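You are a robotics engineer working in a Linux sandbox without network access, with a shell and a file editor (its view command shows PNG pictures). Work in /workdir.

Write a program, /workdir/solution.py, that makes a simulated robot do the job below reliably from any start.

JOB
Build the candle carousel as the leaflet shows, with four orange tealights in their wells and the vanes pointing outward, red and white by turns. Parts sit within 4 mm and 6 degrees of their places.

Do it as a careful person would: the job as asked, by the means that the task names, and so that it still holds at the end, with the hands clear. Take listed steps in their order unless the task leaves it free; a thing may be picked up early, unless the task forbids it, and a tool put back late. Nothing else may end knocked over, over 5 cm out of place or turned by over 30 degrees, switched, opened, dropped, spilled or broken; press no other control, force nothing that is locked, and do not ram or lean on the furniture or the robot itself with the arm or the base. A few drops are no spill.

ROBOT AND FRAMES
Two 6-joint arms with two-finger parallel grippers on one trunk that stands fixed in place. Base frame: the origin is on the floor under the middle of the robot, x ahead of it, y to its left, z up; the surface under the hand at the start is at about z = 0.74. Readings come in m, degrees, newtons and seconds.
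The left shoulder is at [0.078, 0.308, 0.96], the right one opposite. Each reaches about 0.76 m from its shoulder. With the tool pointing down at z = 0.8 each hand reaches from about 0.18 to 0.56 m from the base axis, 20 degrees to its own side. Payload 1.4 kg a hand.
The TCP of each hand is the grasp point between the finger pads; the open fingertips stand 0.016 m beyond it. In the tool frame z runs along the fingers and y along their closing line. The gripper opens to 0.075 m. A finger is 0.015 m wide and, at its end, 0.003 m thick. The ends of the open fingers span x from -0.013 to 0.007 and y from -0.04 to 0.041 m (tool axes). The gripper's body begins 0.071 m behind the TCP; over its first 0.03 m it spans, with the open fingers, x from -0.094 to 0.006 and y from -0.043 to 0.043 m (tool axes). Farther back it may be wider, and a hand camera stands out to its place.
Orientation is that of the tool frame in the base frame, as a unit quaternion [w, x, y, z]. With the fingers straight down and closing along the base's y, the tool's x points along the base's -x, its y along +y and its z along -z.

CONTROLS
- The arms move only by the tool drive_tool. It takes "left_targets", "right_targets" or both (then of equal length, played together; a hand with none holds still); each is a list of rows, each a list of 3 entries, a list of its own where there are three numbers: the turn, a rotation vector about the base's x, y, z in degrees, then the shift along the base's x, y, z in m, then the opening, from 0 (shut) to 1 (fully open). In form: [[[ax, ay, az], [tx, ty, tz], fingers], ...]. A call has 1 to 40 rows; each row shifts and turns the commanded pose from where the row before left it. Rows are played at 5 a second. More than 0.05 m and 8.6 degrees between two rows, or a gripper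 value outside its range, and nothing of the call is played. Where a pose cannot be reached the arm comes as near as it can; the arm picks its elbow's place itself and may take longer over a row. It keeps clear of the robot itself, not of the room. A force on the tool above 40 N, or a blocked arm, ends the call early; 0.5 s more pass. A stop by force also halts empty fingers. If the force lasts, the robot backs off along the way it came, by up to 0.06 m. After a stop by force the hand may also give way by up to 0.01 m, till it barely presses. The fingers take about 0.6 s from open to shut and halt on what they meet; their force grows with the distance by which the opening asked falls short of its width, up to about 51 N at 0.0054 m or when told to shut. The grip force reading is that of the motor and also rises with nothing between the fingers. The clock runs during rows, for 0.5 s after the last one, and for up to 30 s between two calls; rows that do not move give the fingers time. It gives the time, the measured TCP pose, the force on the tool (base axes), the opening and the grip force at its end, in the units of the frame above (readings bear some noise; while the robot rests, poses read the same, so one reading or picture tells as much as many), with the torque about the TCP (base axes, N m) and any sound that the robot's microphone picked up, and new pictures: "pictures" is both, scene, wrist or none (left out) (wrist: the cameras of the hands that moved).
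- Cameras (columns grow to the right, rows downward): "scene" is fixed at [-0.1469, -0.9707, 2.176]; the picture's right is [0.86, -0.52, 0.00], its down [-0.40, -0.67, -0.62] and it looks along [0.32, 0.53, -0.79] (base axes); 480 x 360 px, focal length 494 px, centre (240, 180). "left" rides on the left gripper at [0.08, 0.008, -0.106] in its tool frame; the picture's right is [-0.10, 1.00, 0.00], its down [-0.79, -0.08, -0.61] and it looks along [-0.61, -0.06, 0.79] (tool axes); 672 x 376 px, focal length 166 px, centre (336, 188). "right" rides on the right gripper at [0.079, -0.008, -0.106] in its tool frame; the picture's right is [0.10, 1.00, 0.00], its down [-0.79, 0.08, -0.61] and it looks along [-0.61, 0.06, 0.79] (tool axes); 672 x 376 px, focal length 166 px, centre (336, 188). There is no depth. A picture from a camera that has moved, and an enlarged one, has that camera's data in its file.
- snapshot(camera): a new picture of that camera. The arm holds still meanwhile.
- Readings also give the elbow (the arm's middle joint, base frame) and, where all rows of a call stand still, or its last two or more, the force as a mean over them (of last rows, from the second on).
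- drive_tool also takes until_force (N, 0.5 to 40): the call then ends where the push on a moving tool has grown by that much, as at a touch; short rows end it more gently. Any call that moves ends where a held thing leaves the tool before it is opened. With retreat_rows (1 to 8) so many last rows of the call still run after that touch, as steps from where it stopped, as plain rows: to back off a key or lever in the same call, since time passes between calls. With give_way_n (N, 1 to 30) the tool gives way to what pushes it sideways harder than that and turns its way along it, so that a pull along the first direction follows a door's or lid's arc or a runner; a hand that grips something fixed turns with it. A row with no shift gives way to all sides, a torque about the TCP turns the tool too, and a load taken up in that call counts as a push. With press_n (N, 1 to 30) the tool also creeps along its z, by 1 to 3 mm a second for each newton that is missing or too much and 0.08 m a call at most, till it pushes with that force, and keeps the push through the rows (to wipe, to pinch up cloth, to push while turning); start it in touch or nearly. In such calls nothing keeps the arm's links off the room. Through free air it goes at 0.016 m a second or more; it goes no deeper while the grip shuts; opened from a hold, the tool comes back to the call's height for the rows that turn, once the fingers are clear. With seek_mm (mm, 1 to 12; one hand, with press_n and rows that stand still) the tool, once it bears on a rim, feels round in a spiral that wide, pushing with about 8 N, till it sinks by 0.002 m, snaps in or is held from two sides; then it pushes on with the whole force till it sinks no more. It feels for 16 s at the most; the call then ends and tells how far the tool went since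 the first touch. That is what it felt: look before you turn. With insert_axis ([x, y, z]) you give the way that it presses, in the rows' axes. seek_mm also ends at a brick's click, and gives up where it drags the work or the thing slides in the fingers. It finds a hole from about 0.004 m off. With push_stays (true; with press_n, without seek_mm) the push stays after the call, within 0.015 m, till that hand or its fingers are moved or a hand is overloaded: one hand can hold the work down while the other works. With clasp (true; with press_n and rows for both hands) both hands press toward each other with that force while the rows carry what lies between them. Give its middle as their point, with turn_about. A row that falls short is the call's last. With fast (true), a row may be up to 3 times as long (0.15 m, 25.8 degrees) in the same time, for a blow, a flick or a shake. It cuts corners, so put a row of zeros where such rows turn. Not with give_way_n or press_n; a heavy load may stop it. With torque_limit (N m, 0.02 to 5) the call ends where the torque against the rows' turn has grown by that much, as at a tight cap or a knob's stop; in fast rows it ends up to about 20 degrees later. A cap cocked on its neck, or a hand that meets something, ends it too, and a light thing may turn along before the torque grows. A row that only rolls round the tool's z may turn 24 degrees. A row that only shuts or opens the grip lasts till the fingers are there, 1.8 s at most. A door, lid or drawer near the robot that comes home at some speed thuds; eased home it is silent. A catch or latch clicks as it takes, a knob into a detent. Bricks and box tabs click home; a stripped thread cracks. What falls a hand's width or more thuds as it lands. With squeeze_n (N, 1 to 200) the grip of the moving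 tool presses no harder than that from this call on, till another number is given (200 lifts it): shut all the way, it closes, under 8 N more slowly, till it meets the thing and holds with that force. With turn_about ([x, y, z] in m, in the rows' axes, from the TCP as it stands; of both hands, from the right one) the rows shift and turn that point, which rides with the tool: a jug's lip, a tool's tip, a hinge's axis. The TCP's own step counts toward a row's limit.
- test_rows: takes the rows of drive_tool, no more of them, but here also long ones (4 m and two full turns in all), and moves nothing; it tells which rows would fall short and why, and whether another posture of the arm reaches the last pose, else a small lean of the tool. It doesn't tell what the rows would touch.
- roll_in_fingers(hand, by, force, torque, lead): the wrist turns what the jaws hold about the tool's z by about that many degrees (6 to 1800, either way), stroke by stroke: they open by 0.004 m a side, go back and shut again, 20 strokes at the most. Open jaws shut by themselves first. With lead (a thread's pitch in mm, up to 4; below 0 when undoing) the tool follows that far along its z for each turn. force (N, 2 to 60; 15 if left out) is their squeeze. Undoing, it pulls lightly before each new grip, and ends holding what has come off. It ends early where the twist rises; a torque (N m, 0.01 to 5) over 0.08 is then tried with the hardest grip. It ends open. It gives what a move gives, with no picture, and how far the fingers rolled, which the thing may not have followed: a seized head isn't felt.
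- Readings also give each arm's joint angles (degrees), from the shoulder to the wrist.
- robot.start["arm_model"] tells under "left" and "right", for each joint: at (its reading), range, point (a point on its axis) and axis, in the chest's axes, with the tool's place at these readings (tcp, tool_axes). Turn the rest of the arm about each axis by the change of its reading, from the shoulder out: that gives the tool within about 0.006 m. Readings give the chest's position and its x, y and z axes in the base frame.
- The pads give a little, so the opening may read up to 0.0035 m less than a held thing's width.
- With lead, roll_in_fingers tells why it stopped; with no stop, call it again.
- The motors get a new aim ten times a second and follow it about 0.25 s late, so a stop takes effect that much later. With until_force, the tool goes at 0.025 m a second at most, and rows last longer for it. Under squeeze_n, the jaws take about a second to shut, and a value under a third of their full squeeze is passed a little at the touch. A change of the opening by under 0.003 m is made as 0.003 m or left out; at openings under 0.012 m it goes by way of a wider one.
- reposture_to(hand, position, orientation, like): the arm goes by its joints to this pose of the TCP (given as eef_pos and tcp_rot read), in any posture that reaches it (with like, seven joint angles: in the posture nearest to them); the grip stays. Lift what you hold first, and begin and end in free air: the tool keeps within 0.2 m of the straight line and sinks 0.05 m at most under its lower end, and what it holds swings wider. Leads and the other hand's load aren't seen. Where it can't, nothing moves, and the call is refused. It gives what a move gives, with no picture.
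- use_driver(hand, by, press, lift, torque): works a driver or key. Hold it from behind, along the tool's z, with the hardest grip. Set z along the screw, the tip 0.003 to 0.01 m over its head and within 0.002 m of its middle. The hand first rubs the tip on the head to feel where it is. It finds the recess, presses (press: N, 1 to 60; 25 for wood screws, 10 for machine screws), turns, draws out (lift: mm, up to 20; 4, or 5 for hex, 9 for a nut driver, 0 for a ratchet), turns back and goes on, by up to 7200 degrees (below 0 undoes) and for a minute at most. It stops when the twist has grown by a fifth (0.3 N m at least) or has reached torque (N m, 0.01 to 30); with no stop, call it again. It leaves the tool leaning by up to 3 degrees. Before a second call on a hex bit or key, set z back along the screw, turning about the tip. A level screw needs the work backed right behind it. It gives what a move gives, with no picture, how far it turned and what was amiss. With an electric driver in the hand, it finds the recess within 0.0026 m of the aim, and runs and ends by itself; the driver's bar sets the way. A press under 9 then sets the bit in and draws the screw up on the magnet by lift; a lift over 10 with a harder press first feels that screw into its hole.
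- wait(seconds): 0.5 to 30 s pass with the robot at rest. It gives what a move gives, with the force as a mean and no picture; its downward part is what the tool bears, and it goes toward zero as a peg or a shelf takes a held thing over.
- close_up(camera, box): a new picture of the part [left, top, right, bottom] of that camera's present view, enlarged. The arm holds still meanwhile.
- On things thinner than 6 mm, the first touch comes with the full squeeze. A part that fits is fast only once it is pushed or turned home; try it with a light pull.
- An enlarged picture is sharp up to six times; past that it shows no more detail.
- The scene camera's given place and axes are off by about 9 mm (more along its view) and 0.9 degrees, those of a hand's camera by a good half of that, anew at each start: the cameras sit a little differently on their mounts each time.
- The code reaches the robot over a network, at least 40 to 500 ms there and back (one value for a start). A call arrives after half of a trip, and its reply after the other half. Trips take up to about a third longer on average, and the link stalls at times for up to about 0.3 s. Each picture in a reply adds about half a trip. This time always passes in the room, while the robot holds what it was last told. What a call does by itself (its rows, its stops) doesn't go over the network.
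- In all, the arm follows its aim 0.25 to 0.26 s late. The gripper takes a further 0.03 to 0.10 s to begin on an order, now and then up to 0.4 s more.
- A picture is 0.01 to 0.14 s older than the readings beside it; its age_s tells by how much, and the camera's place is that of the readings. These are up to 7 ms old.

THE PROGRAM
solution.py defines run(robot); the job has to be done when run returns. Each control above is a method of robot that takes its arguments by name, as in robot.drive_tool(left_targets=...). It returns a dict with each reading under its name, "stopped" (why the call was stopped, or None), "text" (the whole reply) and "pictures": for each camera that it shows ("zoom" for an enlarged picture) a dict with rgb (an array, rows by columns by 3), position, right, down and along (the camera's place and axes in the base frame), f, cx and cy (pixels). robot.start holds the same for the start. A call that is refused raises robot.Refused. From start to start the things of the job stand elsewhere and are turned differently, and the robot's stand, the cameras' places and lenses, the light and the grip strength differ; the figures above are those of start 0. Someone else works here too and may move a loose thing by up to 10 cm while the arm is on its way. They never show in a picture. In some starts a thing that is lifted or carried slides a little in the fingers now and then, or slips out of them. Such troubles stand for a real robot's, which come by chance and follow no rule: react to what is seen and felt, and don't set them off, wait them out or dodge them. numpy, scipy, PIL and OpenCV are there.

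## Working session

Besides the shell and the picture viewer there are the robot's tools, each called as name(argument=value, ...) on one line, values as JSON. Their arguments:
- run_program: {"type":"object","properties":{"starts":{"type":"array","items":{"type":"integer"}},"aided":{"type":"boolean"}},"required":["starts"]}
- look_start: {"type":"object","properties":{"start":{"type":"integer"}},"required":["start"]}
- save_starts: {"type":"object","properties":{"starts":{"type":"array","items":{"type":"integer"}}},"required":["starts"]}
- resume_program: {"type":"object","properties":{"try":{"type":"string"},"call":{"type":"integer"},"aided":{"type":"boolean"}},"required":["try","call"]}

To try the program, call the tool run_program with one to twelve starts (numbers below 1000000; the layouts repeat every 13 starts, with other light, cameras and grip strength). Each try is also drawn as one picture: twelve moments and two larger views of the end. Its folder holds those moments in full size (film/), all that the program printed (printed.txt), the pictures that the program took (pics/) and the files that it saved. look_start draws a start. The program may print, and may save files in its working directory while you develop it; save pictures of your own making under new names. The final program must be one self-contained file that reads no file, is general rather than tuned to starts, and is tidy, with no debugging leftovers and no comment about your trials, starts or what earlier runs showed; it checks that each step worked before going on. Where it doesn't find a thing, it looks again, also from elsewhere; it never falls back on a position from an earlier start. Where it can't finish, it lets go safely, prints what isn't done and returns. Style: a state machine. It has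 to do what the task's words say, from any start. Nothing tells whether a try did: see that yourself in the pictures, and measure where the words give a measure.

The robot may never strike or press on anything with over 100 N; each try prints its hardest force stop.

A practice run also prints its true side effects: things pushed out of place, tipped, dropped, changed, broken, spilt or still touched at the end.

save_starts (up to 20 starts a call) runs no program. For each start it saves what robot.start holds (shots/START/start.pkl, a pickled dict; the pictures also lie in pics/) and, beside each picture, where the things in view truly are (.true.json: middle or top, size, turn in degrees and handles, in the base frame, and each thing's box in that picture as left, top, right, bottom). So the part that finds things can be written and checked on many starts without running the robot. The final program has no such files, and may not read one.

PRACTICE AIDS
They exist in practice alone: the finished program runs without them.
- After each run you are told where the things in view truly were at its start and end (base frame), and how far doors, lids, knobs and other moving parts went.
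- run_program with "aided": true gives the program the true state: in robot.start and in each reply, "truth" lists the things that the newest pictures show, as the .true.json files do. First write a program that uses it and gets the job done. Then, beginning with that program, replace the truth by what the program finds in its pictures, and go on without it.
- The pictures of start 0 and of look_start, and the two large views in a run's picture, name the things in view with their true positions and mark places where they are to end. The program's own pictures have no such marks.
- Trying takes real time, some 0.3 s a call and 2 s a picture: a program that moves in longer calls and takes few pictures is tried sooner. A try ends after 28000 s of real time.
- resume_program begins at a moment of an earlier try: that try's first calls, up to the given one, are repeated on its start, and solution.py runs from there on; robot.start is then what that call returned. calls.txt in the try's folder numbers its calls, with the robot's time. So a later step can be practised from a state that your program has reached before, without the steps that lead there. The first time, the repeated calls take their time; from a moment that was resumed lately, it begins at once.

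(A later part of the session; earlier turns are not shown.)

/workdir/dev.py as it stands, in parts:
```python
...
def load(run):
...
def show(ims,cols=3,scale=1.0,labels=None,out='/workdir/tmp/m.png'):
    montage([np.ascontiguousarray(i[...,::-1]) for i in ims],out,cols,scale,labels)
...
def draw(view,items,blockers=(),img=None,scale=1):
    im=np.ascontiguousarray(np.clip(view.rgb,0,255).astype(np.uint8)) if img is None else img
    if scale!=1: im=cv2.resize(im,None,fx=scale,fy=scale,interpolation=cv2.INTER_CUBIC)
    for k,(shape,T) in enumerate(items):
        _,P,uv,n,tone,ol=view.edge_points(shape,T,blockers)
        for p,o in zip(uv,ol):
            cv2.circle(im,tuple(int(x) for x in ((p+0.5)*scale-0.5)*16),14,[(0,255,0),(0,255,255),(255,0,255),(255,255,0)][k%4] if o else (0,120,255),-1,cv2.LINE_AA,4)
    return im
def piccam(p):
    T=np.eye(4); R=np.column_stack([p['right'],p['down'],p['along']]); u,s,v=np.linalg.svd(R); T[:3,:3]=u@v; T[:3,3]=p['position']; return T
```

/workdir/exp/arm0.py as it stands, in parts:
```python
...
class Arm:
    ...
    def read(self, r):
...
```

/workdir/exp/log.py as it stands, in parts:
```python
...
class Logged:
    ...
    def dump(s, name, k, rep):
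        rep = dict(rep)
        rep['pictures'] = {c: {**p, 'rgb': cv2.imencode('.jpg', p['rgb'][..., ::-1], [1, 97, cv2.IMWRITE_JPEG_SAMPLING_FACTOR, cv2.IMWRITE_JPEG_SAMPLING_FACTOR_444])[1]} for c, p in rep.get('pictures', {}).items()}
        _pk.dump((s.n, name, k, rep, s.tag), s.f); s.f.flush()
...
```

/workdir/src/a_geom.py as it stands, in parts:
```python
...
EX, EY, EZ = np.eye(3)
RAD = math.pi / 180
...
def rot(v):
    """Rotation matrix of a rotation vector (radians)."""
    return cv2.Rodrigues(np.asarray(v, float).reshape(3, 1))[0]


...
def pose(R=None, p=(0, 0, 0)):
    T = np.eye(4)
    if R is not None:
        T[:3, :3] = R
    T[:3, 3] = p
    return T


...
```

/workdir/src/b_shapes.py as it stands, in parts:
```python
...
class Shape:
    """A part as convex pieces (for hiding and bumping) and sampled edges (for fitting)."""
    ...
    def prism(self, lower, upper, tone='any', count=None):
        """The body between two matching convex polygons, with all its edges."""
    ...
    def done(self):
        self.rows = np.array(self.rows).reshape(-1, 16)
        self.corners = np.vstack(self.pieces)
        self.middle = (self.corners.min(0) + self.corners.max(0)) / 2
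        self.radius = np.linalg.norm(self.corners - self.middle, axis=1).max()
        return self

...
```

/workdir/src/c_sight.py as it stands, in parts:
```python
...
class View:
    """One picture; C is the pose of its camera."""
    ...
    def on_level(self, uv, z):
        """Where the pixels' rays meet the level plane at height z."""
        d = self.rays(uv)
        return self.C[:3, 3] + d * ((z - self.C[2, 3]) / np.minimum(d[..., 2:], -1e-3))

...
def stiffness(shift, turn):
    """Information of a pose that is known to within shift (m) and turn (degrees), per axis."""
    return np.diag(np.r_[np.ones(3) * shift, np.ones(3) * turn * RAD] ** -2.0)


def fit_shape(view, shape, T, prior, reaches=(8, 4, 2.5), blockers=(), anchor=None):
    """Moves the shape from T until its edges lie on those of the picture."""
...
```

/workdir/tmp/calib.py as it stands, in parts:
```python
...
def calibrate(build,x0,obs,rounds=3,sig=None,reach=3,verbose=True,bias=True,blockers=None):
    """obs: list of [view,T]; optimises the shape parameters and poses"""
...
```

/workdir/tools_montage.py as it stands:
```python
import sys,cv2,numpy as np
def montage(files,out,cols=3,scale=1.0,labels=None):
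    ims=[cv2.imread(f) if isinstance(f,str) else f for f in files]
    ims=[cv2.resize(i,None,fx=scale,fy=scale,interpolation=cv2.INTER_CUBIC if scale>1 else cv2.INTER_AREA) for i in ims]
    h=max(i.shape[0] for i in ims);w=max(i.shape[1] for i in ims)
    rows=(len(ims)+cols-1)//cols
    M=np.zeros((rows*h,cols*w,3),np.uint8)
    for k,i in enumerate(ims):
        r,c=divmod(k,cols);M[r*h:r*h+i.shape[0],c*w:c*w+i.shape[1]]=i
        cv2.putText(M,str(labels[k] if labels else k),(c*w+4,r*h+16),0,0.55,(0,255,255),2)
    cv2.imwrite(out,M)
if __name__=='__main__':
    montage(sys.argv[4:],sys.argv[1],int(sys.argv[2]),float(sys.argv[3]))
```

```bash
cd /workdir && cat exp/log.py exp/arm0.py exp/e3.py dev.py tmp/calib.py
```

```text
import pickle as _pk, time as _tm
class Logged:
    """Development only: records every call."""
    def __init__(s, r):
        s.r = r; s.start = r.start; s.Refused = r.Refused; s.n = 0; s.tag = ''
        s.f = open('log.pkl', 'wb'); s.dump('start', {}, r.start)
    def dump(s, name, k, rep):
        rep = dict(rep)
        rep['pictures'] = {c: {**p, 'rgb': cv2.imencode('.jpg', p['rgb'][..., ::-1], [1, 97, cv2.IMWRITE_JPEG_SAMPLING_FACTOR, cv2.IMWRITE_JPEG_SAMPLING_FACTOR_444])[1]} for c, p in rep.get('pictures', {}).items()}
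        _pk.dump((s.n, name, k, rep, s.tag), s.f); s.f.flush()
    def note(s, name, **k):
        _pk.dump((s.n, 'note:' + name, k, {'pictures': {}}, s.tag), s.f); s.f.flush()
    def __getattr__(s, name):
        def call(**k):
            s.n += 1
            rep = getattr(s.r, name)(**k); s.dump(name, k, rep); return rep
        return call

# ---------------------------------------------------------------- arms
class Arm:
    def __init__(self, robot, side):
        self.robot, self.side = robot, side
        s = robot.start
        self.chain = Chain(s['arm_model'][side], pose(np.array(s['chest axes']).T, s['chest position']))
        self.read(s)
        self.aim, self.qc, self.grip = self.T.copy(), self.q.copy(), 1.0
        self.edge = np.array([[0.5, 1.5, 1.0, 1.0, 1.0, 0.7], [-0.5, -1.8, -1.5, -1.0, -1.0, -0.7]]) * RAD
    def read(self, r):
        s = self.side
        self.reply = r
        self.T = from_reading(r[s + '_eef_pos'], r[s + '_tcp_rot'])
        q = np.array(r[s + '_joint angles'])[Chain.JOINTS] * RAD
        T, J = self.chain.jacobian(q)
        w = np.array([1e4] * 3 + [1e3] * 3)
        self.q = q + np.linalg.lstsq(np.vstack([J * w[:, None], np.eye(6) * 1.5e3]), np.r_[gap(T, self.T) * w, np.zeros(6)], rcond=None)[0]
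        self.width = r[s + '_gripper_width']
    def play(self, qs, **k):
        rows = []
        for q in qs:
            T = self.chain.forward(q); d = gap(self.aim, T)
            rows.append([(d[3:] / RAD).tolist(), d[:3].tolist(), self.grip]); self.aim, self.qc = T, q
        for i in range(0, len(rows), 40):
            self.read(self.robot.drive_tool(**{self.side + '_targets': rows[i:i + 40]}, **k))
            if self.reply['stopped']: print('STOP', self.reply['stopped']); self.aim, self.qc = self.T.copy(), self.q.copy()
    def go(self, q, step=0.035):
        d = q - self.q
        lead = np.where(d > 0, self.edge[0], self.edge[1]) * np.clip(np.abs(d) / (1 * RAD), 0, 0.8)
        q0, q1 = self.qc, q + lead
        n = 1
        while True:
            qs = [q0 + (q1 - q0) * i / n for i in range(n + 1)]
            Ts = [self.chain.forward(x) for x in qs]
            g = np.array([gap(a, b) for a, b in zip(Ts, Ts[1:])])
            if np.linalg.norm(g[:, :3], axis=1).max() < step and np.linalg.norm(g[:, 3:], axis=1).max() < 7 * RAD: break
            n += 1
        self.play(qs[1:] + [qs[-1]])
    def solve(self, T):
        q = self.chain.inverse(T)
        if q is not None and self.chain.margin(q) > 3 * RAD: return q
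    def fingers(self, g, **k):
        self.grip = g; self.play([self.qc] * 2, **k)
    def mount(self):
        s = 1 if self.side == 'left' else -1
        return pose(frame([-0.609, -0.06 * s, 0.791], [-0.097 * s, 0.9953, 0]), [0.0797, 0.008 * s, -0.1061])
    def zoom(self, point, z=6):
        C = self.T @ self.mount(); p = apply(inv(C), point); u, v = p[:2] / p[2] * 166.5 + [336, 188]
        return self.crop(u, v, z)
    def crop(self, u, v, z):
        w, h = 336 / z, 188 / z
        u, v = np.clip(u, w, 672 - w), np.clip(v, h, 376 - h)
        return self.robot.close_up(camera=self.side, box=[int(round(x)) for x in (u - w, v - h, u + w, v + h)])
    def view(self, point, yaw, lean=(0, 0), dist=0.19, off=25):
        """tool pose from which the camera sees point `off` degrees from the tool's z"""
        R = rot(np.r_[lean, 0] * RAD) @ frame(-EZ, -heading(yaw * RAD))
        d = np.array([-math.sin(off * RAD), 0, math.cos(off * RAD)]) * dist
        return pose(R, np.array(point) - R @ (self.mount()[:3, 3] + d))

def run(robot):
    robot = Logged(robot)
    R = Arm(robot, 'right')
    S = robot.start['pictures']['scene']; C = pose(np.column_stack([S['right'], S['down'], S['along']]), S['position'])
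    p = np.array([0.40, -0.27, 0.90])
    d = unit(p - C[:3, 3]); z = unit(-EZ - d * (-EZ @ d))
    for name, x in (('side', cross(d, z)), ('side2', -cross(d, z)), ('front', -d), ('back', d)):
        T = pose(frame(z, x), p); q = R.solve(T)
        if q is None: print('no', name); continue
        robot.tag = name
        R.go(q); R.go(q)
        for g in (1, 0.15):
            R.fingers(g)
            for off, zoom in ((-0.1, 1.7), (-0.04, 4.5), (0, 6)):
                X = apply(inv(C), apply(R.T, [-0.02 if off else 0, 0, off])); u, v = X[:2] / X[2] * S['f'] + [240, 180]
                w, h = 240 / zoom, 180 / zoom; u, v = np.clip(u, w, 480 - w), np.clip(v, h, 360 - h)
                robot.close_up(camera='scene', box=[int(round(a)) for a in (u - w, v - h, u + w, v + h)])
import pickle,glob,sys,cv2,numpy as np
np.set_printoptions(precision=4,suppress=True,linewidth=200)
def load(run):
    if isinstance(run,int): run=glob.glob(f'/workdir/runs/{run:03d}_*')[0]
    out=[]
    with open(run+'/log.pkl','rb') as f:
        while True:
            try: n,name,k,rep,tag=pickle.load(f)
            except Exception: break
            for p in rep['pictures'].values(): p['rgb']=cv2.imdecode(p['rgb'],1)[...,::-1].copy()
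            out.append((n,name,k,rep,tag))
    return out
from tools_montage import montage
def show(ims,cols=3,scale=1.0,labels=None,out='/workdir/tmp/m.png'):
    montage([np.ascontiguousarray(i[...,::-1]) for i in ims],out,cols,scale,labels)
def lib(*names):
    return ''.join(open(f'/workdir/src/{n}.py').read() for n in names)
def draw(view,items,blockers=(),img=None,scale=1):
    im=np.ascontiguousarray(np.clip(view.rgb,0,255).astype(np.uint8)) if img is None else img
    if scale!=1: im=cv2.resize(im,None,fx=scale,fy=scale,interpolation=cv2.INTER_CUBIC)
    for k,(shape,T) in enumerate(items):
        _,P,uv,n,tone,ol=view.edge_points(shape,T,blockers)
        for p,o in zip(uv,ol):
            cv2.circle(im,tuple(int(x) for x in ((p+0.5)*scale-0.5)*16),14,[(0,255,0),(0,255,255),(255,0,255),(255,255,0)][k%4] if o else (0,120,255),-1,cv2.LINE_AA,4)
    return im
def piccam(p):
    T=np.eye(4); R=np.column_stack([p['right'],p['down'],p['along']]); u,s,v=np.linalg.svd(R); T[:3,:3]=u@v; T[:3,3]=p['position']; return T
from dev import *
exec(lib('a_geom','b_tones','b_shapes','c_sight'))
def calibrate(build,x0,obs,rounds=3,sig=None,reach=3,verbose=True,bias=True,blockers=None):
    """obs: list of [view,T]; optimises the shape parameters and poses"""
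    x=np.array(x0,float); K=len(x); sig=np.ones(K)*1.0 if sig is None else np.array(sig,float)
    for it in range(rounds):
        S=build(x); Sd=[build(x+np.eye(K)[k]*1e-2) for k in range(K)]
        H=np.diag(1/sig**2); b=(np.array(x0)-x)/sig**2; rs=[]
        for i,o in enumerate(obs):
            v,T=o[:2]; bl=o[2] if len(o)>2 else ()
            T=o[1]=fit_shape(v,S,T,stiffness(0.02,10),(reach*1.5,reach),bl).T
            idx,P,uv,n,tone,ol=v.edge_points(S,T,bl)
            off,st=v.find_edges(uv,n,tone,reach)
            off,st=off[:,0],st[:,0]
            w=(st>0.03)*st/(st+0.08)/(1+(off/(reach/3))**2)**2*np.where(ol,1,0.5)
            eye=apply(inv(T),v.C[:3,3])
            Js=np.array([((v.project(apply(T,s.edges(eye)[0][idx]))[0]-uv)*n).sum(1)/1e-2 for s in Sd]).T
            Jp=np.array([((v.project(apply(nudged(T,np.eye(6)[k]*1e-5),P))[0]-uv)*n).sum(1)/1e-5 for k in range(6)]).T
            if bias: Jp=np.c_[Jp,ol*1.0]
            A=(Jp.T*w)@Jp+np.diag(np.r_[[1e3]*3,[10]*3,[30.]][:Jp.shape[1]]); B=(Js.T*w)@Jp
            H+=(Js.T*w)@Js-B@np.linalg.solve(A,B.T); b+=Js.T@(w*off)-B@np.linalg.solve(A,Jp.T@(w*off))
            rs.append(np.sqrt((w*off**2).sum()/w.sum()))
        x=x+np.linalg.solve(H,b)
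        if verbose and (it==rounds-1): print(x.round(2),'\n sd',np.sqrt(np.diag(np.linalg.inv(H))).round(2),'rms',np.mean(rs).round(3))
    return x
def base(x):
    wx,ro,ri,yo,yi,hr,hz,wr,wz=np.array(x)*1e-3
    s=Shape(0.003)
    s.box((-0.082,-0.082,-0.026),(0.082,0.082,0),count=40)
    s.circle(np.zeros(3),ro,tone='red',count=60); s.circle(np.zeros(3),ri,out=-1,tone='red',count=60)
    s.circle(np.zeros(3),hr,out=1,tone='dark',count=12)
    for a in (1,-1):
        for b in (1,-1):
            s.circle(np.array([a*wx,b*wx,0]),yo,tone='yellow',count=40); s.circle(np.array([a*wx,b*wx,0]),yi,out=-1,tone='yellow',count=40)
    return s.done()
```

View /workdir/start0/pics/000_scene.png

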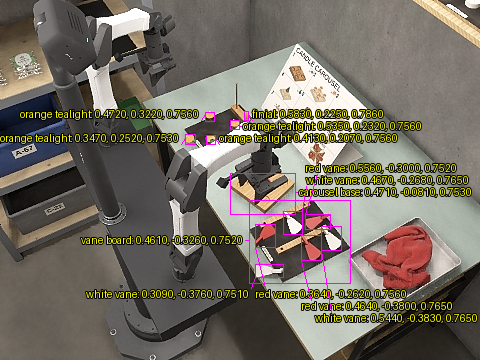

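```bash
cd /workdir && ls shots/0 shots/0/pics && cat shots/0/pics/000_scene.true.json | head -c 5000; ls runs/006_start4 runs/006_start4/pics | head -30; cat tmp/g1.py
```

```text
shots/0:
pics
start.pkl

shots/0/pics:
000_left.json
000_left.png
000_left.true.json
000_right.json
000_right.png
000_right.true.json
000_scene.json
000_scene.png
000_scene.true.json
{"time_s": 0.0, "things": [{"name": "carousel base", "centre": [0.471, -0.081, 0.753], "size": [0.164, 0.164, 0.026], "yaw": -163.0, "tilt": 0, "foot_top_z": [0.74, 0.766], "box": [230, 173, 295, 214]}, {"name": "spindle", "centre": [0.581, 0.295, 0.826], "size": [0.006, 0.006, 0.15], "yaw": -88.0, "tilt": 1, "foot_top_z": [0.751, 0.901]}, {"name": "wooden tree", "centre": [0.393, 0.147, 0.787], "size": [0.046, 0.046, 0.076], "yaw": 177.0, "tilt": 0, "foot_top_z": [0.749, 0.825]}, {"name": "vane hub", "centre": [0.504, 0.146, 0.764], "size": [0.057, 0.058, 0.03], "yaw": 6.0, "tilt": 0, "foot_top_z": [0.749, 0.779]}, {"name": "finial", "centre": [0.583, 0.225, 0.786], "size": [0.016, 0.016, 0.051], "yaw": -88.0, "tilt": 0, "foot_top_z": [0.761, 0.812], "box": [244, 111, 248, 120]}, {"name": "orange tealight", "centre": [0.347, 0.252, 0.753], "size": [0.038, 0.038, 0.015], "yaw": 85.0, "tilt": 20, "foot_top_z": [0.739, 0.768], "box": [185, 134, 195, 144]}, {"name": "orange tealight", "centre": [0.413, 0.207, 0.756], "size": [0.038, 0.038, 0.015], "yaw": 8.0, "tilt": 0, "foot_top_z": [0.749, 0.764], "box": [206, 135, 215, 144]}, {"name": "orange tealight", "centre": [0.472, 0.322, 0.756], "size": [0.038, 0.038, 0.015], "yaw": -46.0, "tilt": 0, "foot_top_z": [0.749, 0.764], "box": [205, 112, 214, 121]}, {"name": "orange tealight", "centre": [0.535, 0.232, 0.756], "size": [0.038, 0.038, 0.015], "yaw": -134.0, "tilt":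 0, "foot_top_z": [0.749, 0.764], "box": [230, 120, 239, 129]}, {"name": "red vane", "centre": [0.364, -0.262, 0.756], "size": [0.088, 0.039, 0.032], "yaw": 18.0, "tilt": 6, "foot_top_z": [0.738, 0.774], "box": [255, 224, 275, 247]}, {"name": "white vane", "centre": [0.467, -0.268, 0.765], "size": [0.088, 0.039, 0.032], "yaw": -92.0, "tilt": 2, "foot_top_z": [0.748, 0.783], "box": [283, 211, 302, 234]}, {"name": "red vane", "centre": [0.464, -0.38, 0.765], "size": [0.088, 0.039, 0.032], "yaw": -92.0, "tilt": 2, "foot_top_z": [0.748, 0.783], "box": [301, 235, 321, 260]}, {"name": "white vane", "centre": [0.309, -0.376, 0.751], "size": [0.088, 0.039, 0.032], "yaw": 139.0, "tilt": 46, "foot_top_z": [0.715, 0.788], "box": [255, 264, 283, 277]}, {"name": "red vane", "centre": [0.556, -0.3, 0.752], "size": [0.088, 0.039, 0.032], "yaw": 175.0, "tilt": 31, "foot_top_z": [0.724, 0.78], "box": [305, 214, 330, 229]}, {"name": "white vane", "centre": [0.544, -0.383, 0.765], "size": [0.088, 0.039, 0.032], "yaw": -92.0, "tilt": 2, "foot_top_z": [0.748, 0.783], "box": [321, 226, 341, 250]}, {"name": "vane board", "centre": [0.461, -0.326, 0.752], "size": [0.22, 0.26, 0.024], "yaw": -92.0, "tilt": 0, "foot_top_z": [0.74, 0.764], "box": [249, 200, 350, 283]}]}runs/006_start4:
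calls.txt
film
film.png
log.pkl
pics
printed.txt
solution.py

runs/006_start4/pics:
000_left.json
000_left.png
000_right.json
000_right.png
000_scene.json
000_scene.png
002_zoom.json
002_zoom.png
003_zoom.json
003_zoom.png
005_zoom.json
005_zoom.png
006_zoom.json
006_zoom.png
009_zoom.json
009_zoom.png
010_zoom.json
010_zoom.png
012_zoom.json
012_zoom.png
exec(open('tmp/calib.py').read())
L=load(sorted(glob.glob('runs/*_start11'))[-1]); ims=[]; lab=[]
for n,name,k,r,t in L:
    if name=='drive_tool': last=r
    if name=='close_up':
        p=r['pictures']['zoom']; v=View(p,piccam(p)); T=from_reading(last['right_eef_pos'],last['right_tcp_rot'])
        im=((p['rgb']/255.)**0.6*255).astype(np.uint8)
        ims.append(im); lab.append(f"{n} {t} mm/px {1e3*v.project(T[:3,3])[1]/v.f:.3f}")
print(lab)
k=[i for i in range(len(ims)) if i%6 in(0,1,4,5)]
show([ims[i] for i in k],4,1.0,[lab[i] for i in k])
```

```bash
cd /workdir && cat exp/e1.py && cat > tmp/v1.py <<'E'
from dev import *
L=load(6)
ims=[];lab=[]
for n,name,k,r,t in L:
    if name=='close_up': print(n,t,k['camera'],round(r['pictures']['zoom']['f']),end=' | ')
    if name=='close_up' and t in('rackvane',):
        ims.append(r['pictures']['zoom']['rgb']); lab.append(f'{n} {t}')
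show(ims[:12],3,0.9,lab)
E
./py tmp/v1.py
```

```text
def run(robot):
    robot = Logged(robot)
    L, R = Arm(robot, 'left'), Arm(robot, 'right')
    def visit(a, name, p, yaw, lean=(0, 0), dist=0.2, off=12, zooms=(3,)):
        T = a.view(p, yaw, lean, dist, off); q = a.solve(T)
        if q is None or T[2, 3] < 0.815: print('no', name, yaw, lean, T[:3, 3]); return
        robot.tag = name
        a.go(q)
        robot.snapshot(camera=a.side)
        for z in zooms: a.zoom(p, z)
        print(name, yaw, lean, a.T[:3, 3], T[:3, 3])
    for a in (L, R):
        robot.tag = 'fingers'
        for g in (1, 0.5, 0.2, 0):
            a.fingers(g)
            a.crop(336, 215, 2.2); a.crop(336, 185, 6)
        a.fingers(1)
    for yaw, lean in [(0, (0, -20)), (60, (0, -25)), (-60, (0, -20)), (-90, (20, -20)), (90, (-20, -25)), (30, (25, -25)), (-30, (-25, -20))]:
        visit(R, 'rackvane', [0.464, -0.087, 0.765], yaw, lean, 0.21, 12, (4.5,))
    for yaw, lean in [(30, (0, -15)), (100, (0, -15)), (-30, (15, -15))]:
        visit(R, 'sidevane', [0.365, 0.002, 0.753], yaw, lean, 0.21, 12, (4.5,))
    for yaw, lean in [(0, (0, 0)), (80, (0, -15)), (-80, (0, -5))]:
        visit(R, 'loosevane', [0.38, -0.237, 0.752], yaw, lean, 0.2, 12, (4.5,))
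    R.go(R.solve(pose(frame(-EZ, -EX), [0.3, -0.35, 0.96])))
    for yaw, lean in [(-30, (0, -10)), (-90, (0, -10)), (30, (0, -10))]:
        visit(L, 'tree', [0.335, 0.206, 0.758], yaw, lean, 0.21, 12, (4.5,))
    for yaw, lean in [(-20, (0, -20)), (-80, (0, -20)), (30, (0, -20))]:
        visit(L, 'base', [0.475, 0.121, 0.766], yaw, lean, 0.21, 12, (2, 6))
    for yaw, lean in [(0, (0, -30)), (-60, (0, -30))]:
        visit(L, 'hub', [0.606, 0.328, 0.77], yaw, lean, 0.21, 12, (6,))
    for yaw, lean in [(0, (0, -10)), (-60, (0, -30))]:
        visit(L, 'tealight', [0.41, 0.401, 0.756], yaw, lean, 0.21, 12, (6,))
    visit(L, 'finial', [0.554, 0.413, 0.786], 0, (0, -35), 0.24, 25, (6, 2))
2 fingers left 366 | 3 fingers left 999 | 5 fingers left 366 | 6 fingers left 999 | 8 fingers left 366 | 9 fingers left 999 | 11 fingers left 366 | 12 fingers left 999 | 15 fingers right 366 | 16 fingers right 999 | 18 fingers right 366 | 19 fingers right 999 | 21 fingers right 366 | 22 fingers right 999 | 24 fingers right 366 | 25 fingers right 999 | 29 rackvane right 751 | 32 rackvane right 745 | 35 rackvane right 746 | 38 rackvane right 745 | 41 rackvane right 745 | 44 rackvane right 751 | 47 rackvane right 751 | 50 sidevane right 745 | 53 sidevane right 751 | 56 sidevane right 751 | 59 loosevane right 745 | 62 loosevane right 751 | 65 loosevane right 746 | 69 tree left 746 | 72 tree left 745 | 75 tree left 745 | 78 base left 333 | 79 base left 994 | 82 base left 333 | 83 base left 994 | 86 base left 333 | 87 base left 999 | 90 hub left 994 | 93 hub left 994 | 96 tealight left 999 | 99 tealight left 999 | 102 finial left 994 | 103 finial left 333 | 
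```

View /workdir/tmp/m.png

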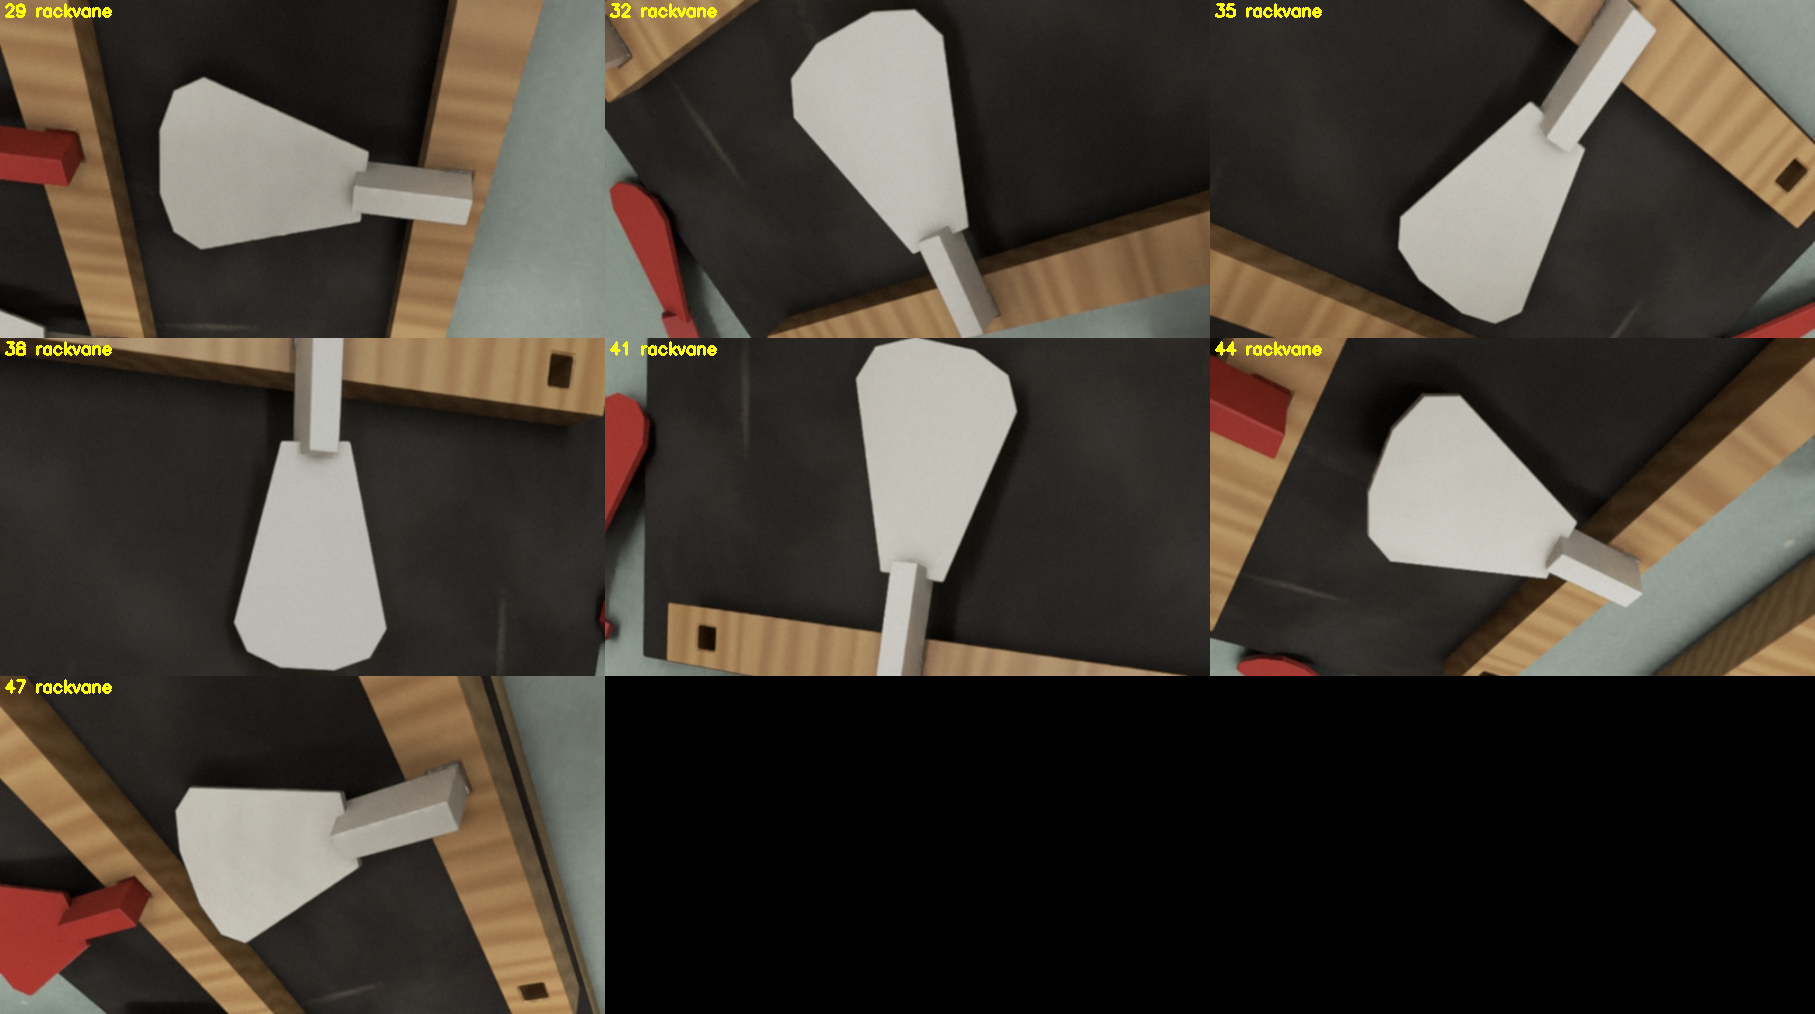

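```bash
cd /workdir && cat > tmp/v1.py <<'E'
from dev import *
L=load(6)
ims=[];lab=[]
for n,name,k,r,t in L:
    if name=='close_up' and n in (50,53,56,59,62,65,69,72,75,90,93,102):
        ims.append(r['pictures']['zoom']['rgb']); lab.append(f'{n} {t}')
show(ims[:12],3,0.9,lab)
E
./py tmp/v1.py
```

```text
(no output)
```

View /workdir/tmp/m.png

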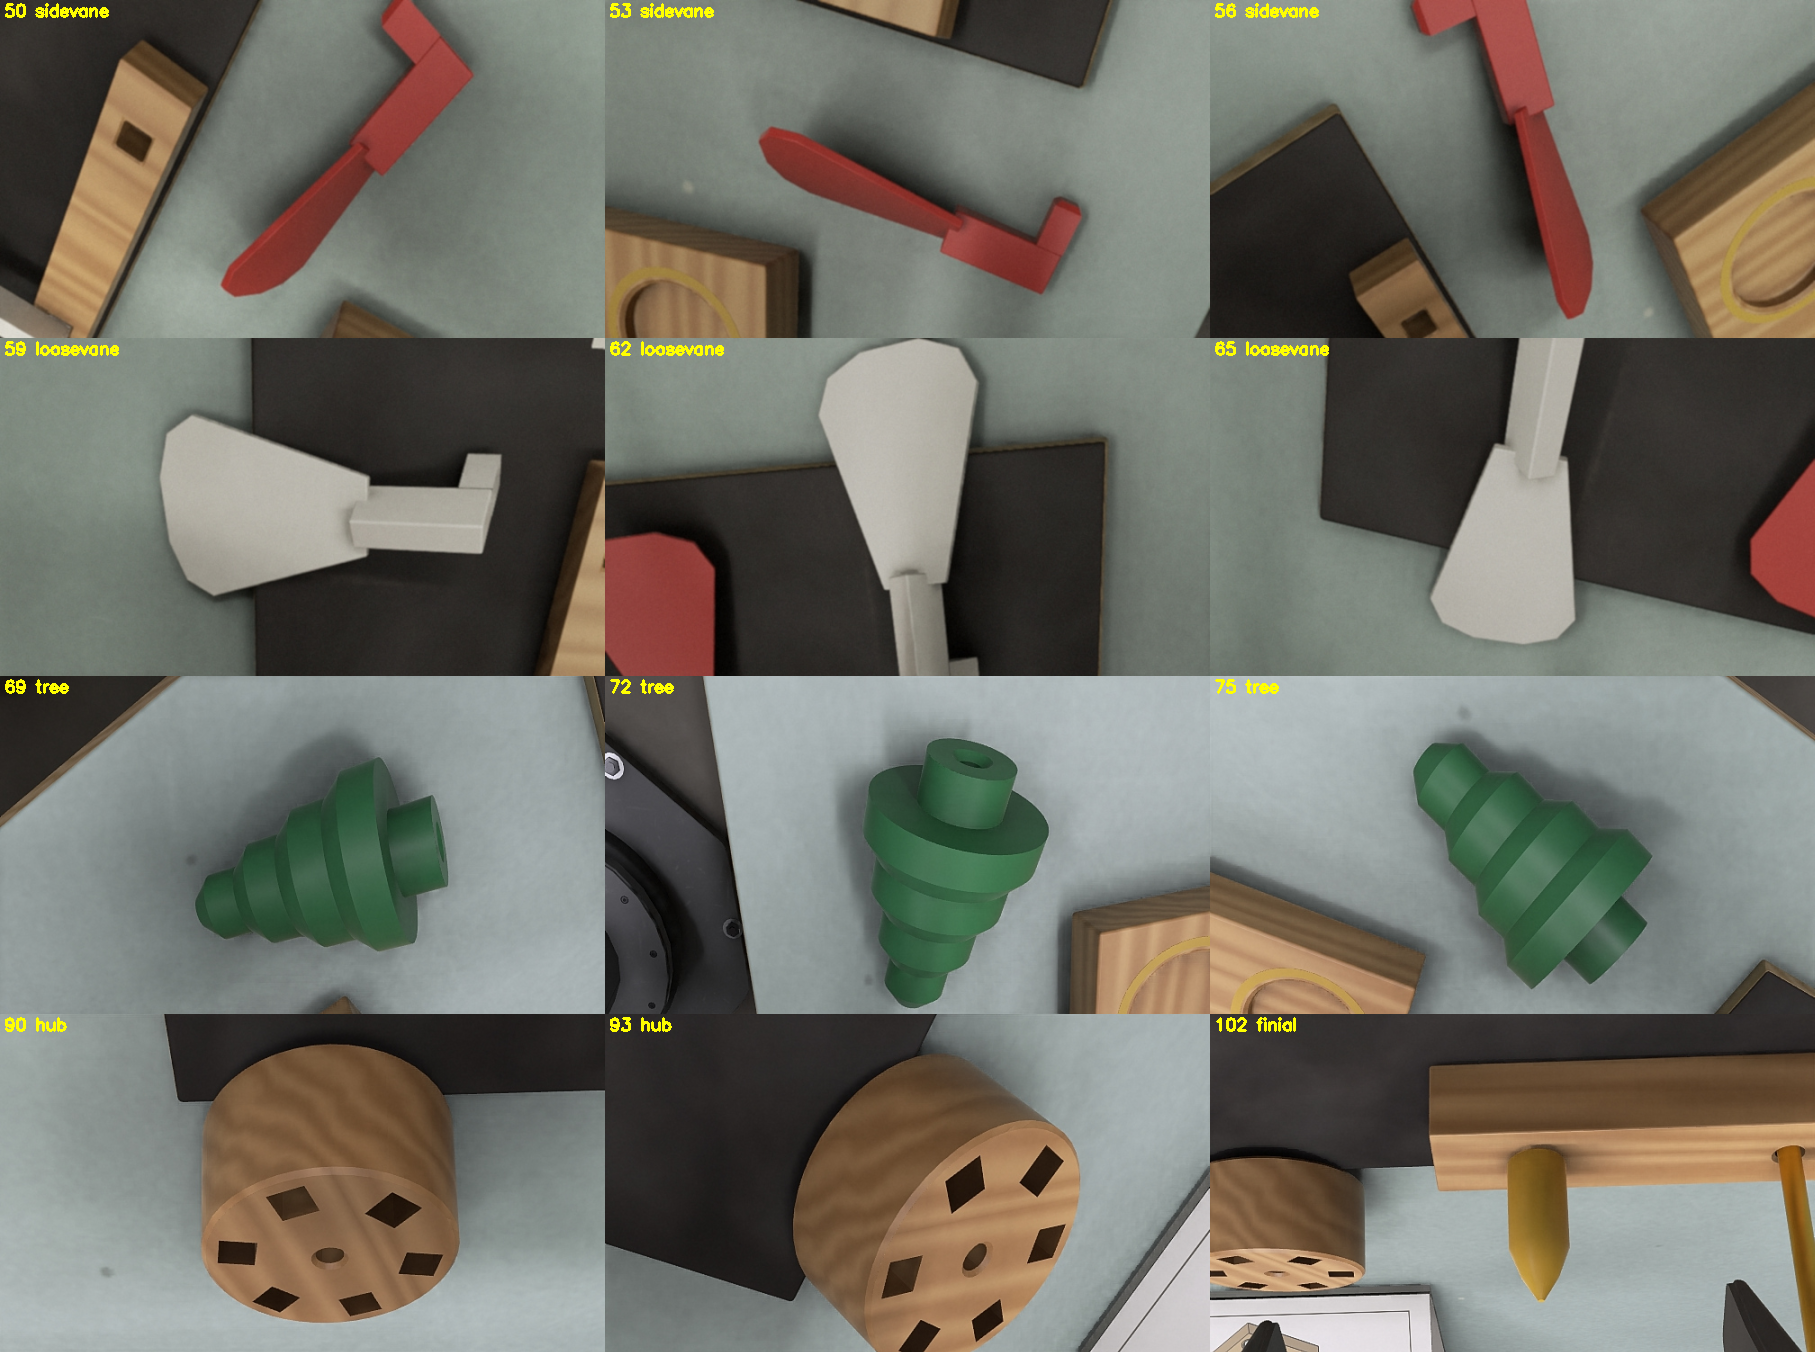

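```bash
cd /workdir && cat > tmp/s1.py <<'E'
exec(open('tmp/calib.py').read())
import json
tr=json.load(open('shots/4/pics/000_scene.true.json'))['things']
for t in tr: print(t['name'],t['centre'],t['yaw'],t['tilt'])
def vane(x,tone='any'):
    xb,x1,w,h,px,py,pl,pt,tip,zc,pitch,th,xa,ya,xw,yw,xc,yc,yd=np.array(x)*1e-3; pitch*=1e3*RAD; xe=xb+0.088
    s=Shape()
    s.box((xb,-w,0),(x1,w,h),tone,count=8)
    sq=lambda a,b,z:[(-a,-b,z),(a,-b,z),(a,b,z),(-a,b,z)]
    s.prism(sq(px,py,-pl),sq(px,py,0),tone,5); s.prism(sq(px-tip,py-tip,-pt),sq(px,py,-pl),tone,3)
    o=[(xa,-ya),(xw,-yw),(xc,-yc),(xe,-yd),(xe,yd),(xc,yc),(xw,yw),(xa,ya)]
    R=rot(EX*pitch)
    s.prism(*[[R@[a,b,k*th/2]+zc*EZ for a,b in o] for k in(-1,1)],tone,12)
    return s.done()
L=load(6); P={n:r['pictures']['zoom'] for n,name,k,r,t in L if name=='close_up'}
x0=[-3.5,27,3.5,12,3.5,3.5,11,14,1.2,6,30,2.5,24.5,8,72,22,80,17,7]
if __name__=='__main__':
  ims=[]
  for sign in(1,-1):
    x=list(x0); x[10]*=sign; S=vane(x)
    for n in (29,32,35,38,41,44,47):
        v=View(P[n],piccam(P[n]))
        best=None
        g=v.rgb.min(2); lb,k=ndimage.label(g>150); i=1+np.argmax(ndimage.sum(g>150,lb,range(1,k+1))); c=np.array(ndimage.center_of_mass(lb==i))[::-1]
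        for yaw in (90,-90):
            R=rot(EZ*yaw*RAD); p=v.on_level(c,0.772)-R@[0.048,0,0.006]
            f=fit_shape(v,S,pose(R,p),stiffness(0.01,4),(30,20,12,8,5,3))
            if best is None or f.support>best.support: best=f
        print(sign,n,round(best.support,2),best.T[:3,0].round(2),best.T[:3,2].round(2))
        if n in(29,44,47): ims.append(draw(v,[(S,best.T)]))
  show(ims,3,0.9)
E
./py tmp/s1.py
```

```text
carousel base [0.475, 0.121, 0.753] 96.0 0
spindle [0.555, 0.483, 0.826] -90.0 1
wooden tree [0.335, 0.206, 0.758] -11.0 106
vane hub [0.606, 0.328, 0.761] -158.0 12
finial [0.554, 0.413, 0.786] -90.0 0
orange tealight [0.37, 0.508, 0.756] 99.0 0
orange tealight [0.321, 0.426, 0.754] -23.0 21
orange tealight [0.487, 0.482, 0.756] -13.0 0
orange tealight [0.41, 0.401, 0.756] -120.0 0
red vane [0.365, 0.002, 0.753] -8.0 90
white vane [0.464, -0.087, 0.765] -90.0 2
red vane [0.464, -0.199, 0.765] -90.0 2
white vane [0.38, -0.237, 0.752] -85.0 33
red vane [0.612, -0.084, 0.749] -109.0 48
white vane [0.544, -0.199, 0.765] -90.0 2
spindle board [0.46, 0.405, 0.755] -90.0 0
1 29 0.26 [0.03 1.   0.05] [-0.01 -0.05  1.  ]
1 32 0.46 [-0.01 -1.    0.03] [-0.01  0.03  1.  ]
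1 35 0.48 [ 0.04 -1.   -0.07] [-0.01 -0.07  1.  ]
1 38 0.66 [-0.04 -1.    0.09] [-0.03  0.09  1.  ]
1 41 0.56 [ 0.01 -1.   -0.08] [-0.05 -0.08  1.  ]
1 44 0.28 [-0.03 -1.    0.03] [0.01 0.03 1.  ]
1 47 0.56 [ 0.03 -1.   -0.04] [ 0.03 -0.04  1.  ]
-1 29 0.23 [-0.03  1.   -0.01] [0.01 0.01 1.  ]
-1 32 0.3 [0. 1. 0.] [-0.01 -0.    1.  ]
-1 35 0.31 [ 0.01 -1.   -0.02] [ 0.02 -0.02  1.  ]
-1 38 0.34 [ 0.03 -1.    0.  ] [-0.06 -0.    1.  ]
-1 41 0.28 [ 0.12 -0.99 -0.01] [-0.03 -0.01  1.  ]
-1 44 0.23 [ 0.02 -1.   -0.  ] [ 0. -0.  1.]
-1 47 0.26 [ 0.   -1.   -0.01] [-0.02 -0.01  1.  ]
```

```bash
cd /workdir && cat > tmp/s2.py <<'E'
__name__='x'
exec(open('tmp/s1.py').read().replace("for t in tr: print(t['name'],t['centre'],t['yaw'],t['tilt'])",""))
def search(v,S,Rs,c,z,mid):
    best=None
    for R in Rs:
      for d in ([0,0,0],[.004,0,0],[-.004,0,0]):
        p=v.on_level(c,z)-R@(np.array(mid)+d)
        f=fit_shape(v,S,pose(R,p),stiffness(0.012,6),(30,20,12,8,5,3))
        if best is None or f.support>best.support: best=f
    return best
def centroid(m):
    lb,k=ndimage.label(m); i=1+np.argmax(ndimage.sum(m,lb,range(1,k+1))); return np.array(ndimage.center_of_mass(lb==i))[::-1]
x=np.array(x0,float)
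for stage in range(3):
    S=vane(x); obs=[]
    for n in (29,32,35,38,41,44,47,59,62,65,50,53,56):
        v=View(P[n],piccam(P[n]))
        if n<50: Rs=[rot(EZ*-90*RAD)]; z=0.772
        elif n<59: Rs=[rot(EZ*(y-8)*RAD)@rot(EY*-9*RAD)@rot(EX*r*RAD) for y in (0,) for r in (90,-90,70,-70)]; z=0.752
        else: Rs=[rot(EZ*-85*RAD)@rot(EX*r*RAD) for r in(33,-33)]; z=0.752
        c=centroid(v.rgb.min(2)>150) if not 50<=n<59 else centroid(v.rgb[...,0]>2*v.rgb[...,1])
        b=search(v,S,Rs,c,z,[0.048 if not 50<=n<59 else 0.035,0,0.006])
        print(n,round(b.support,2),b.T[:3,0].round(2),b.T[:3,2].round(2),end=' | ')
        rack=Shape(); rack.box((-0.01,-0.02,-0.02),(0.01,0.02,-0.0003)); rack.done()
        if b.support>0.3: obs.append([v,b.T,[(rack,b.T)] if n<50 else ()])
    for reach in (8,5,3): x=calibrate(vane,x,obs,3,reach=reach,sig=[0.01]+[2]*18,verbose=reach==3)
pickle.dump((x,[o[1] for o in obs]),open('tmp/vane.pkl','wb'))
S=vane(x)
show([draw(o[0],[(S,o[1])],o[2]) for o in obs][5:],3,0.9)
E
./py tmp/s2.py
```

```text
29 0.26 [-0.1  -0.98  0.14] [-0.02  0.15  0.99] | 32 0.45 [-0.02 -1.    0.06] [0.02 0.06 1.  ] | 35 0.55 [ 0.06 -0.99 -0.11] [ 0.   -0.11  0.99] | 38 0.64 [-0.05 -0.99  0.11] [-0.03  0.12  0.99] | 41 0.66 [ 0.09 -0.98 -0.19] [ 0.07 -0.18  0.98] | 44 0.54 [ 0.03 -1.   -0.04] [-0.03 -0.04  1.  ] | 47 0.55 [ 0.04 -1.   -0.05] [ 0.04 -0.05  1.  ] | 59 0.51 [ 0.09 -0.99 -0.06] [ 0.52 -0.    0.86] | 62 0.43 [ 0.03 -1.    0.03] [0.49 0.04 0.87] | 65 0.54 [ 0.11 -0.98 -0.15] [ 0.49 -0.08  0.87] | 50 0.78 [ 0.98 -0.1   0.16] [0.1  1.   0.02] | 53 0.73 [ 0.99 -0.08  0.13] [0.08 1.   0.01] | 56 0.92 [ 0.99 -0.08  0.14] [-0.08 -1.   -0.03] | [-3.51 29.17  4.11 12.62  4.19  4.36 11.8  13.3   1.8   6.27 29.45  2.21 26.35  9.25 72.41 22.17 80.43 18.08  8.02]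 
 sd [0.01 0.06 0.03 0.08 0.06 0.15 0.1  0.13 0.22 0.07 0.38 0.09 0.06 0.04 0.07 0.04 0.06 0.06 0.09] rms 0.271
29 0.35 [-0.08 -0.99  0.1 ] [-0.07  0.1   0.99] | 32 0.76 [ 0.01 -1.   -0.01] [ 0.01 -0.01  1.  ] | 35 0.96 [ 0.03 -1.   -0.05] [-0.01 -0.05  1.  ] | 38 0.89 [ 0.02 -1.   -0.04] [-0.01 -0.04  1.  ] | 41 0.93 [ 0.03 -1.   -0.05] [ 0.03 -0.05  1.  ] | 44 0.84 [ 0.04 -1.   -0.06] [-0.02 -0.06  1.  ] | 47 0.73 [ 0.02 -1.   -0.03] [ 0.02 -0.03  1.  ] | 59 0.9 [ 0.11 -0.95 -0.3 ] [ 0.51 -0.21  0.84] | 62 0.51 [-0.01 -1.    0.09] [0.57 0.07 0.82] | 65 0.99 [ 0.11 -0.95 -0.3 ] [ 0.5  -0.21  0.84] | 50 0.94 [ 0.98 -0.09  0.17] [0.09 1.   0.03] | 53 0.96 [ 0.98 -0.09  0.16] [0.09 1.   0.02] | 56 0.98 [ 0.98 -0.1   0.19] [-0.1  -0.99 -0.02] | [-3.53 29.18  4.1  12.62  4.22  4.35 11.8  13.31  1.84  6.26 29.47  2.13 26.36  9.25 72.39 22.17 80.42 18.07  8.  ] 
 sd [0.01 0.06 0.03 0.08 0.06 0.15 0.1  0.13 0.22 0.07 0.37 0.09 0.06 0.03 0.07 0.04 0.06 0.06 0.09] rms 0.288
29 0.36 [-0.08 -0.99  0.1 ] [-0.07  0.1   0.99] | 32 0.76 [ 0.01 -1.   -0.01] [ 0.01 -0.01  1.  ] | 35 0.96 [ 0.03 -1.   -0.05] [-0.   -0.05  1.  ] | 38 0.89 [ 0.02 -1.   -0.03] [-0.01 -0.03  1.  ] | 41 0.93 [ 0.03 -1.   -0.05] [ 0.03 -0.05  1.  ] | 44 0.83 [ 0.04 -1.   -0.06] [-0.02 -0.06  1.  ] | 47 0.74 [ 0.02 -1.   -0.03] [ 0.02 -0.03  1.  ] | 59 0.91 [ 0.11 -0.95 -0.3 ] [ 0.51 -0.21  0.84] | 62 0.51 [-0.   -1.    0.09] [0.57 0.07 0.82] | 65 0.99 [ 0.11 -0.95 -0.3 ] [ 0.5  -0.21  0.84] | 50 0.94 [ 0.98 -0.09  0.17] [0.09 1.   0.03] | 53 0.97 [ 0.98 -0.1   0.17] [0.09 1.   0.02] | 56 0.98 [ 0.98 -0.1   0.2 ] [-0.1  -0.99 -0.03] | [-3.54 29.17  4.1  12.62  4.22  4.35 11.8  13.31  1.84  6.26 29.49  2.12 26.35  9.26 72.38 22.17 80.41 18.07  8.  ] 
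 sd [0.01 0.06 0.03 0.08 0.06 0.15 0.1  0.13 0.21 0.07 0.37 0.09 0.06 0.03 0.07 0.04 0.06 0.06 0.09] rms 0.287
```

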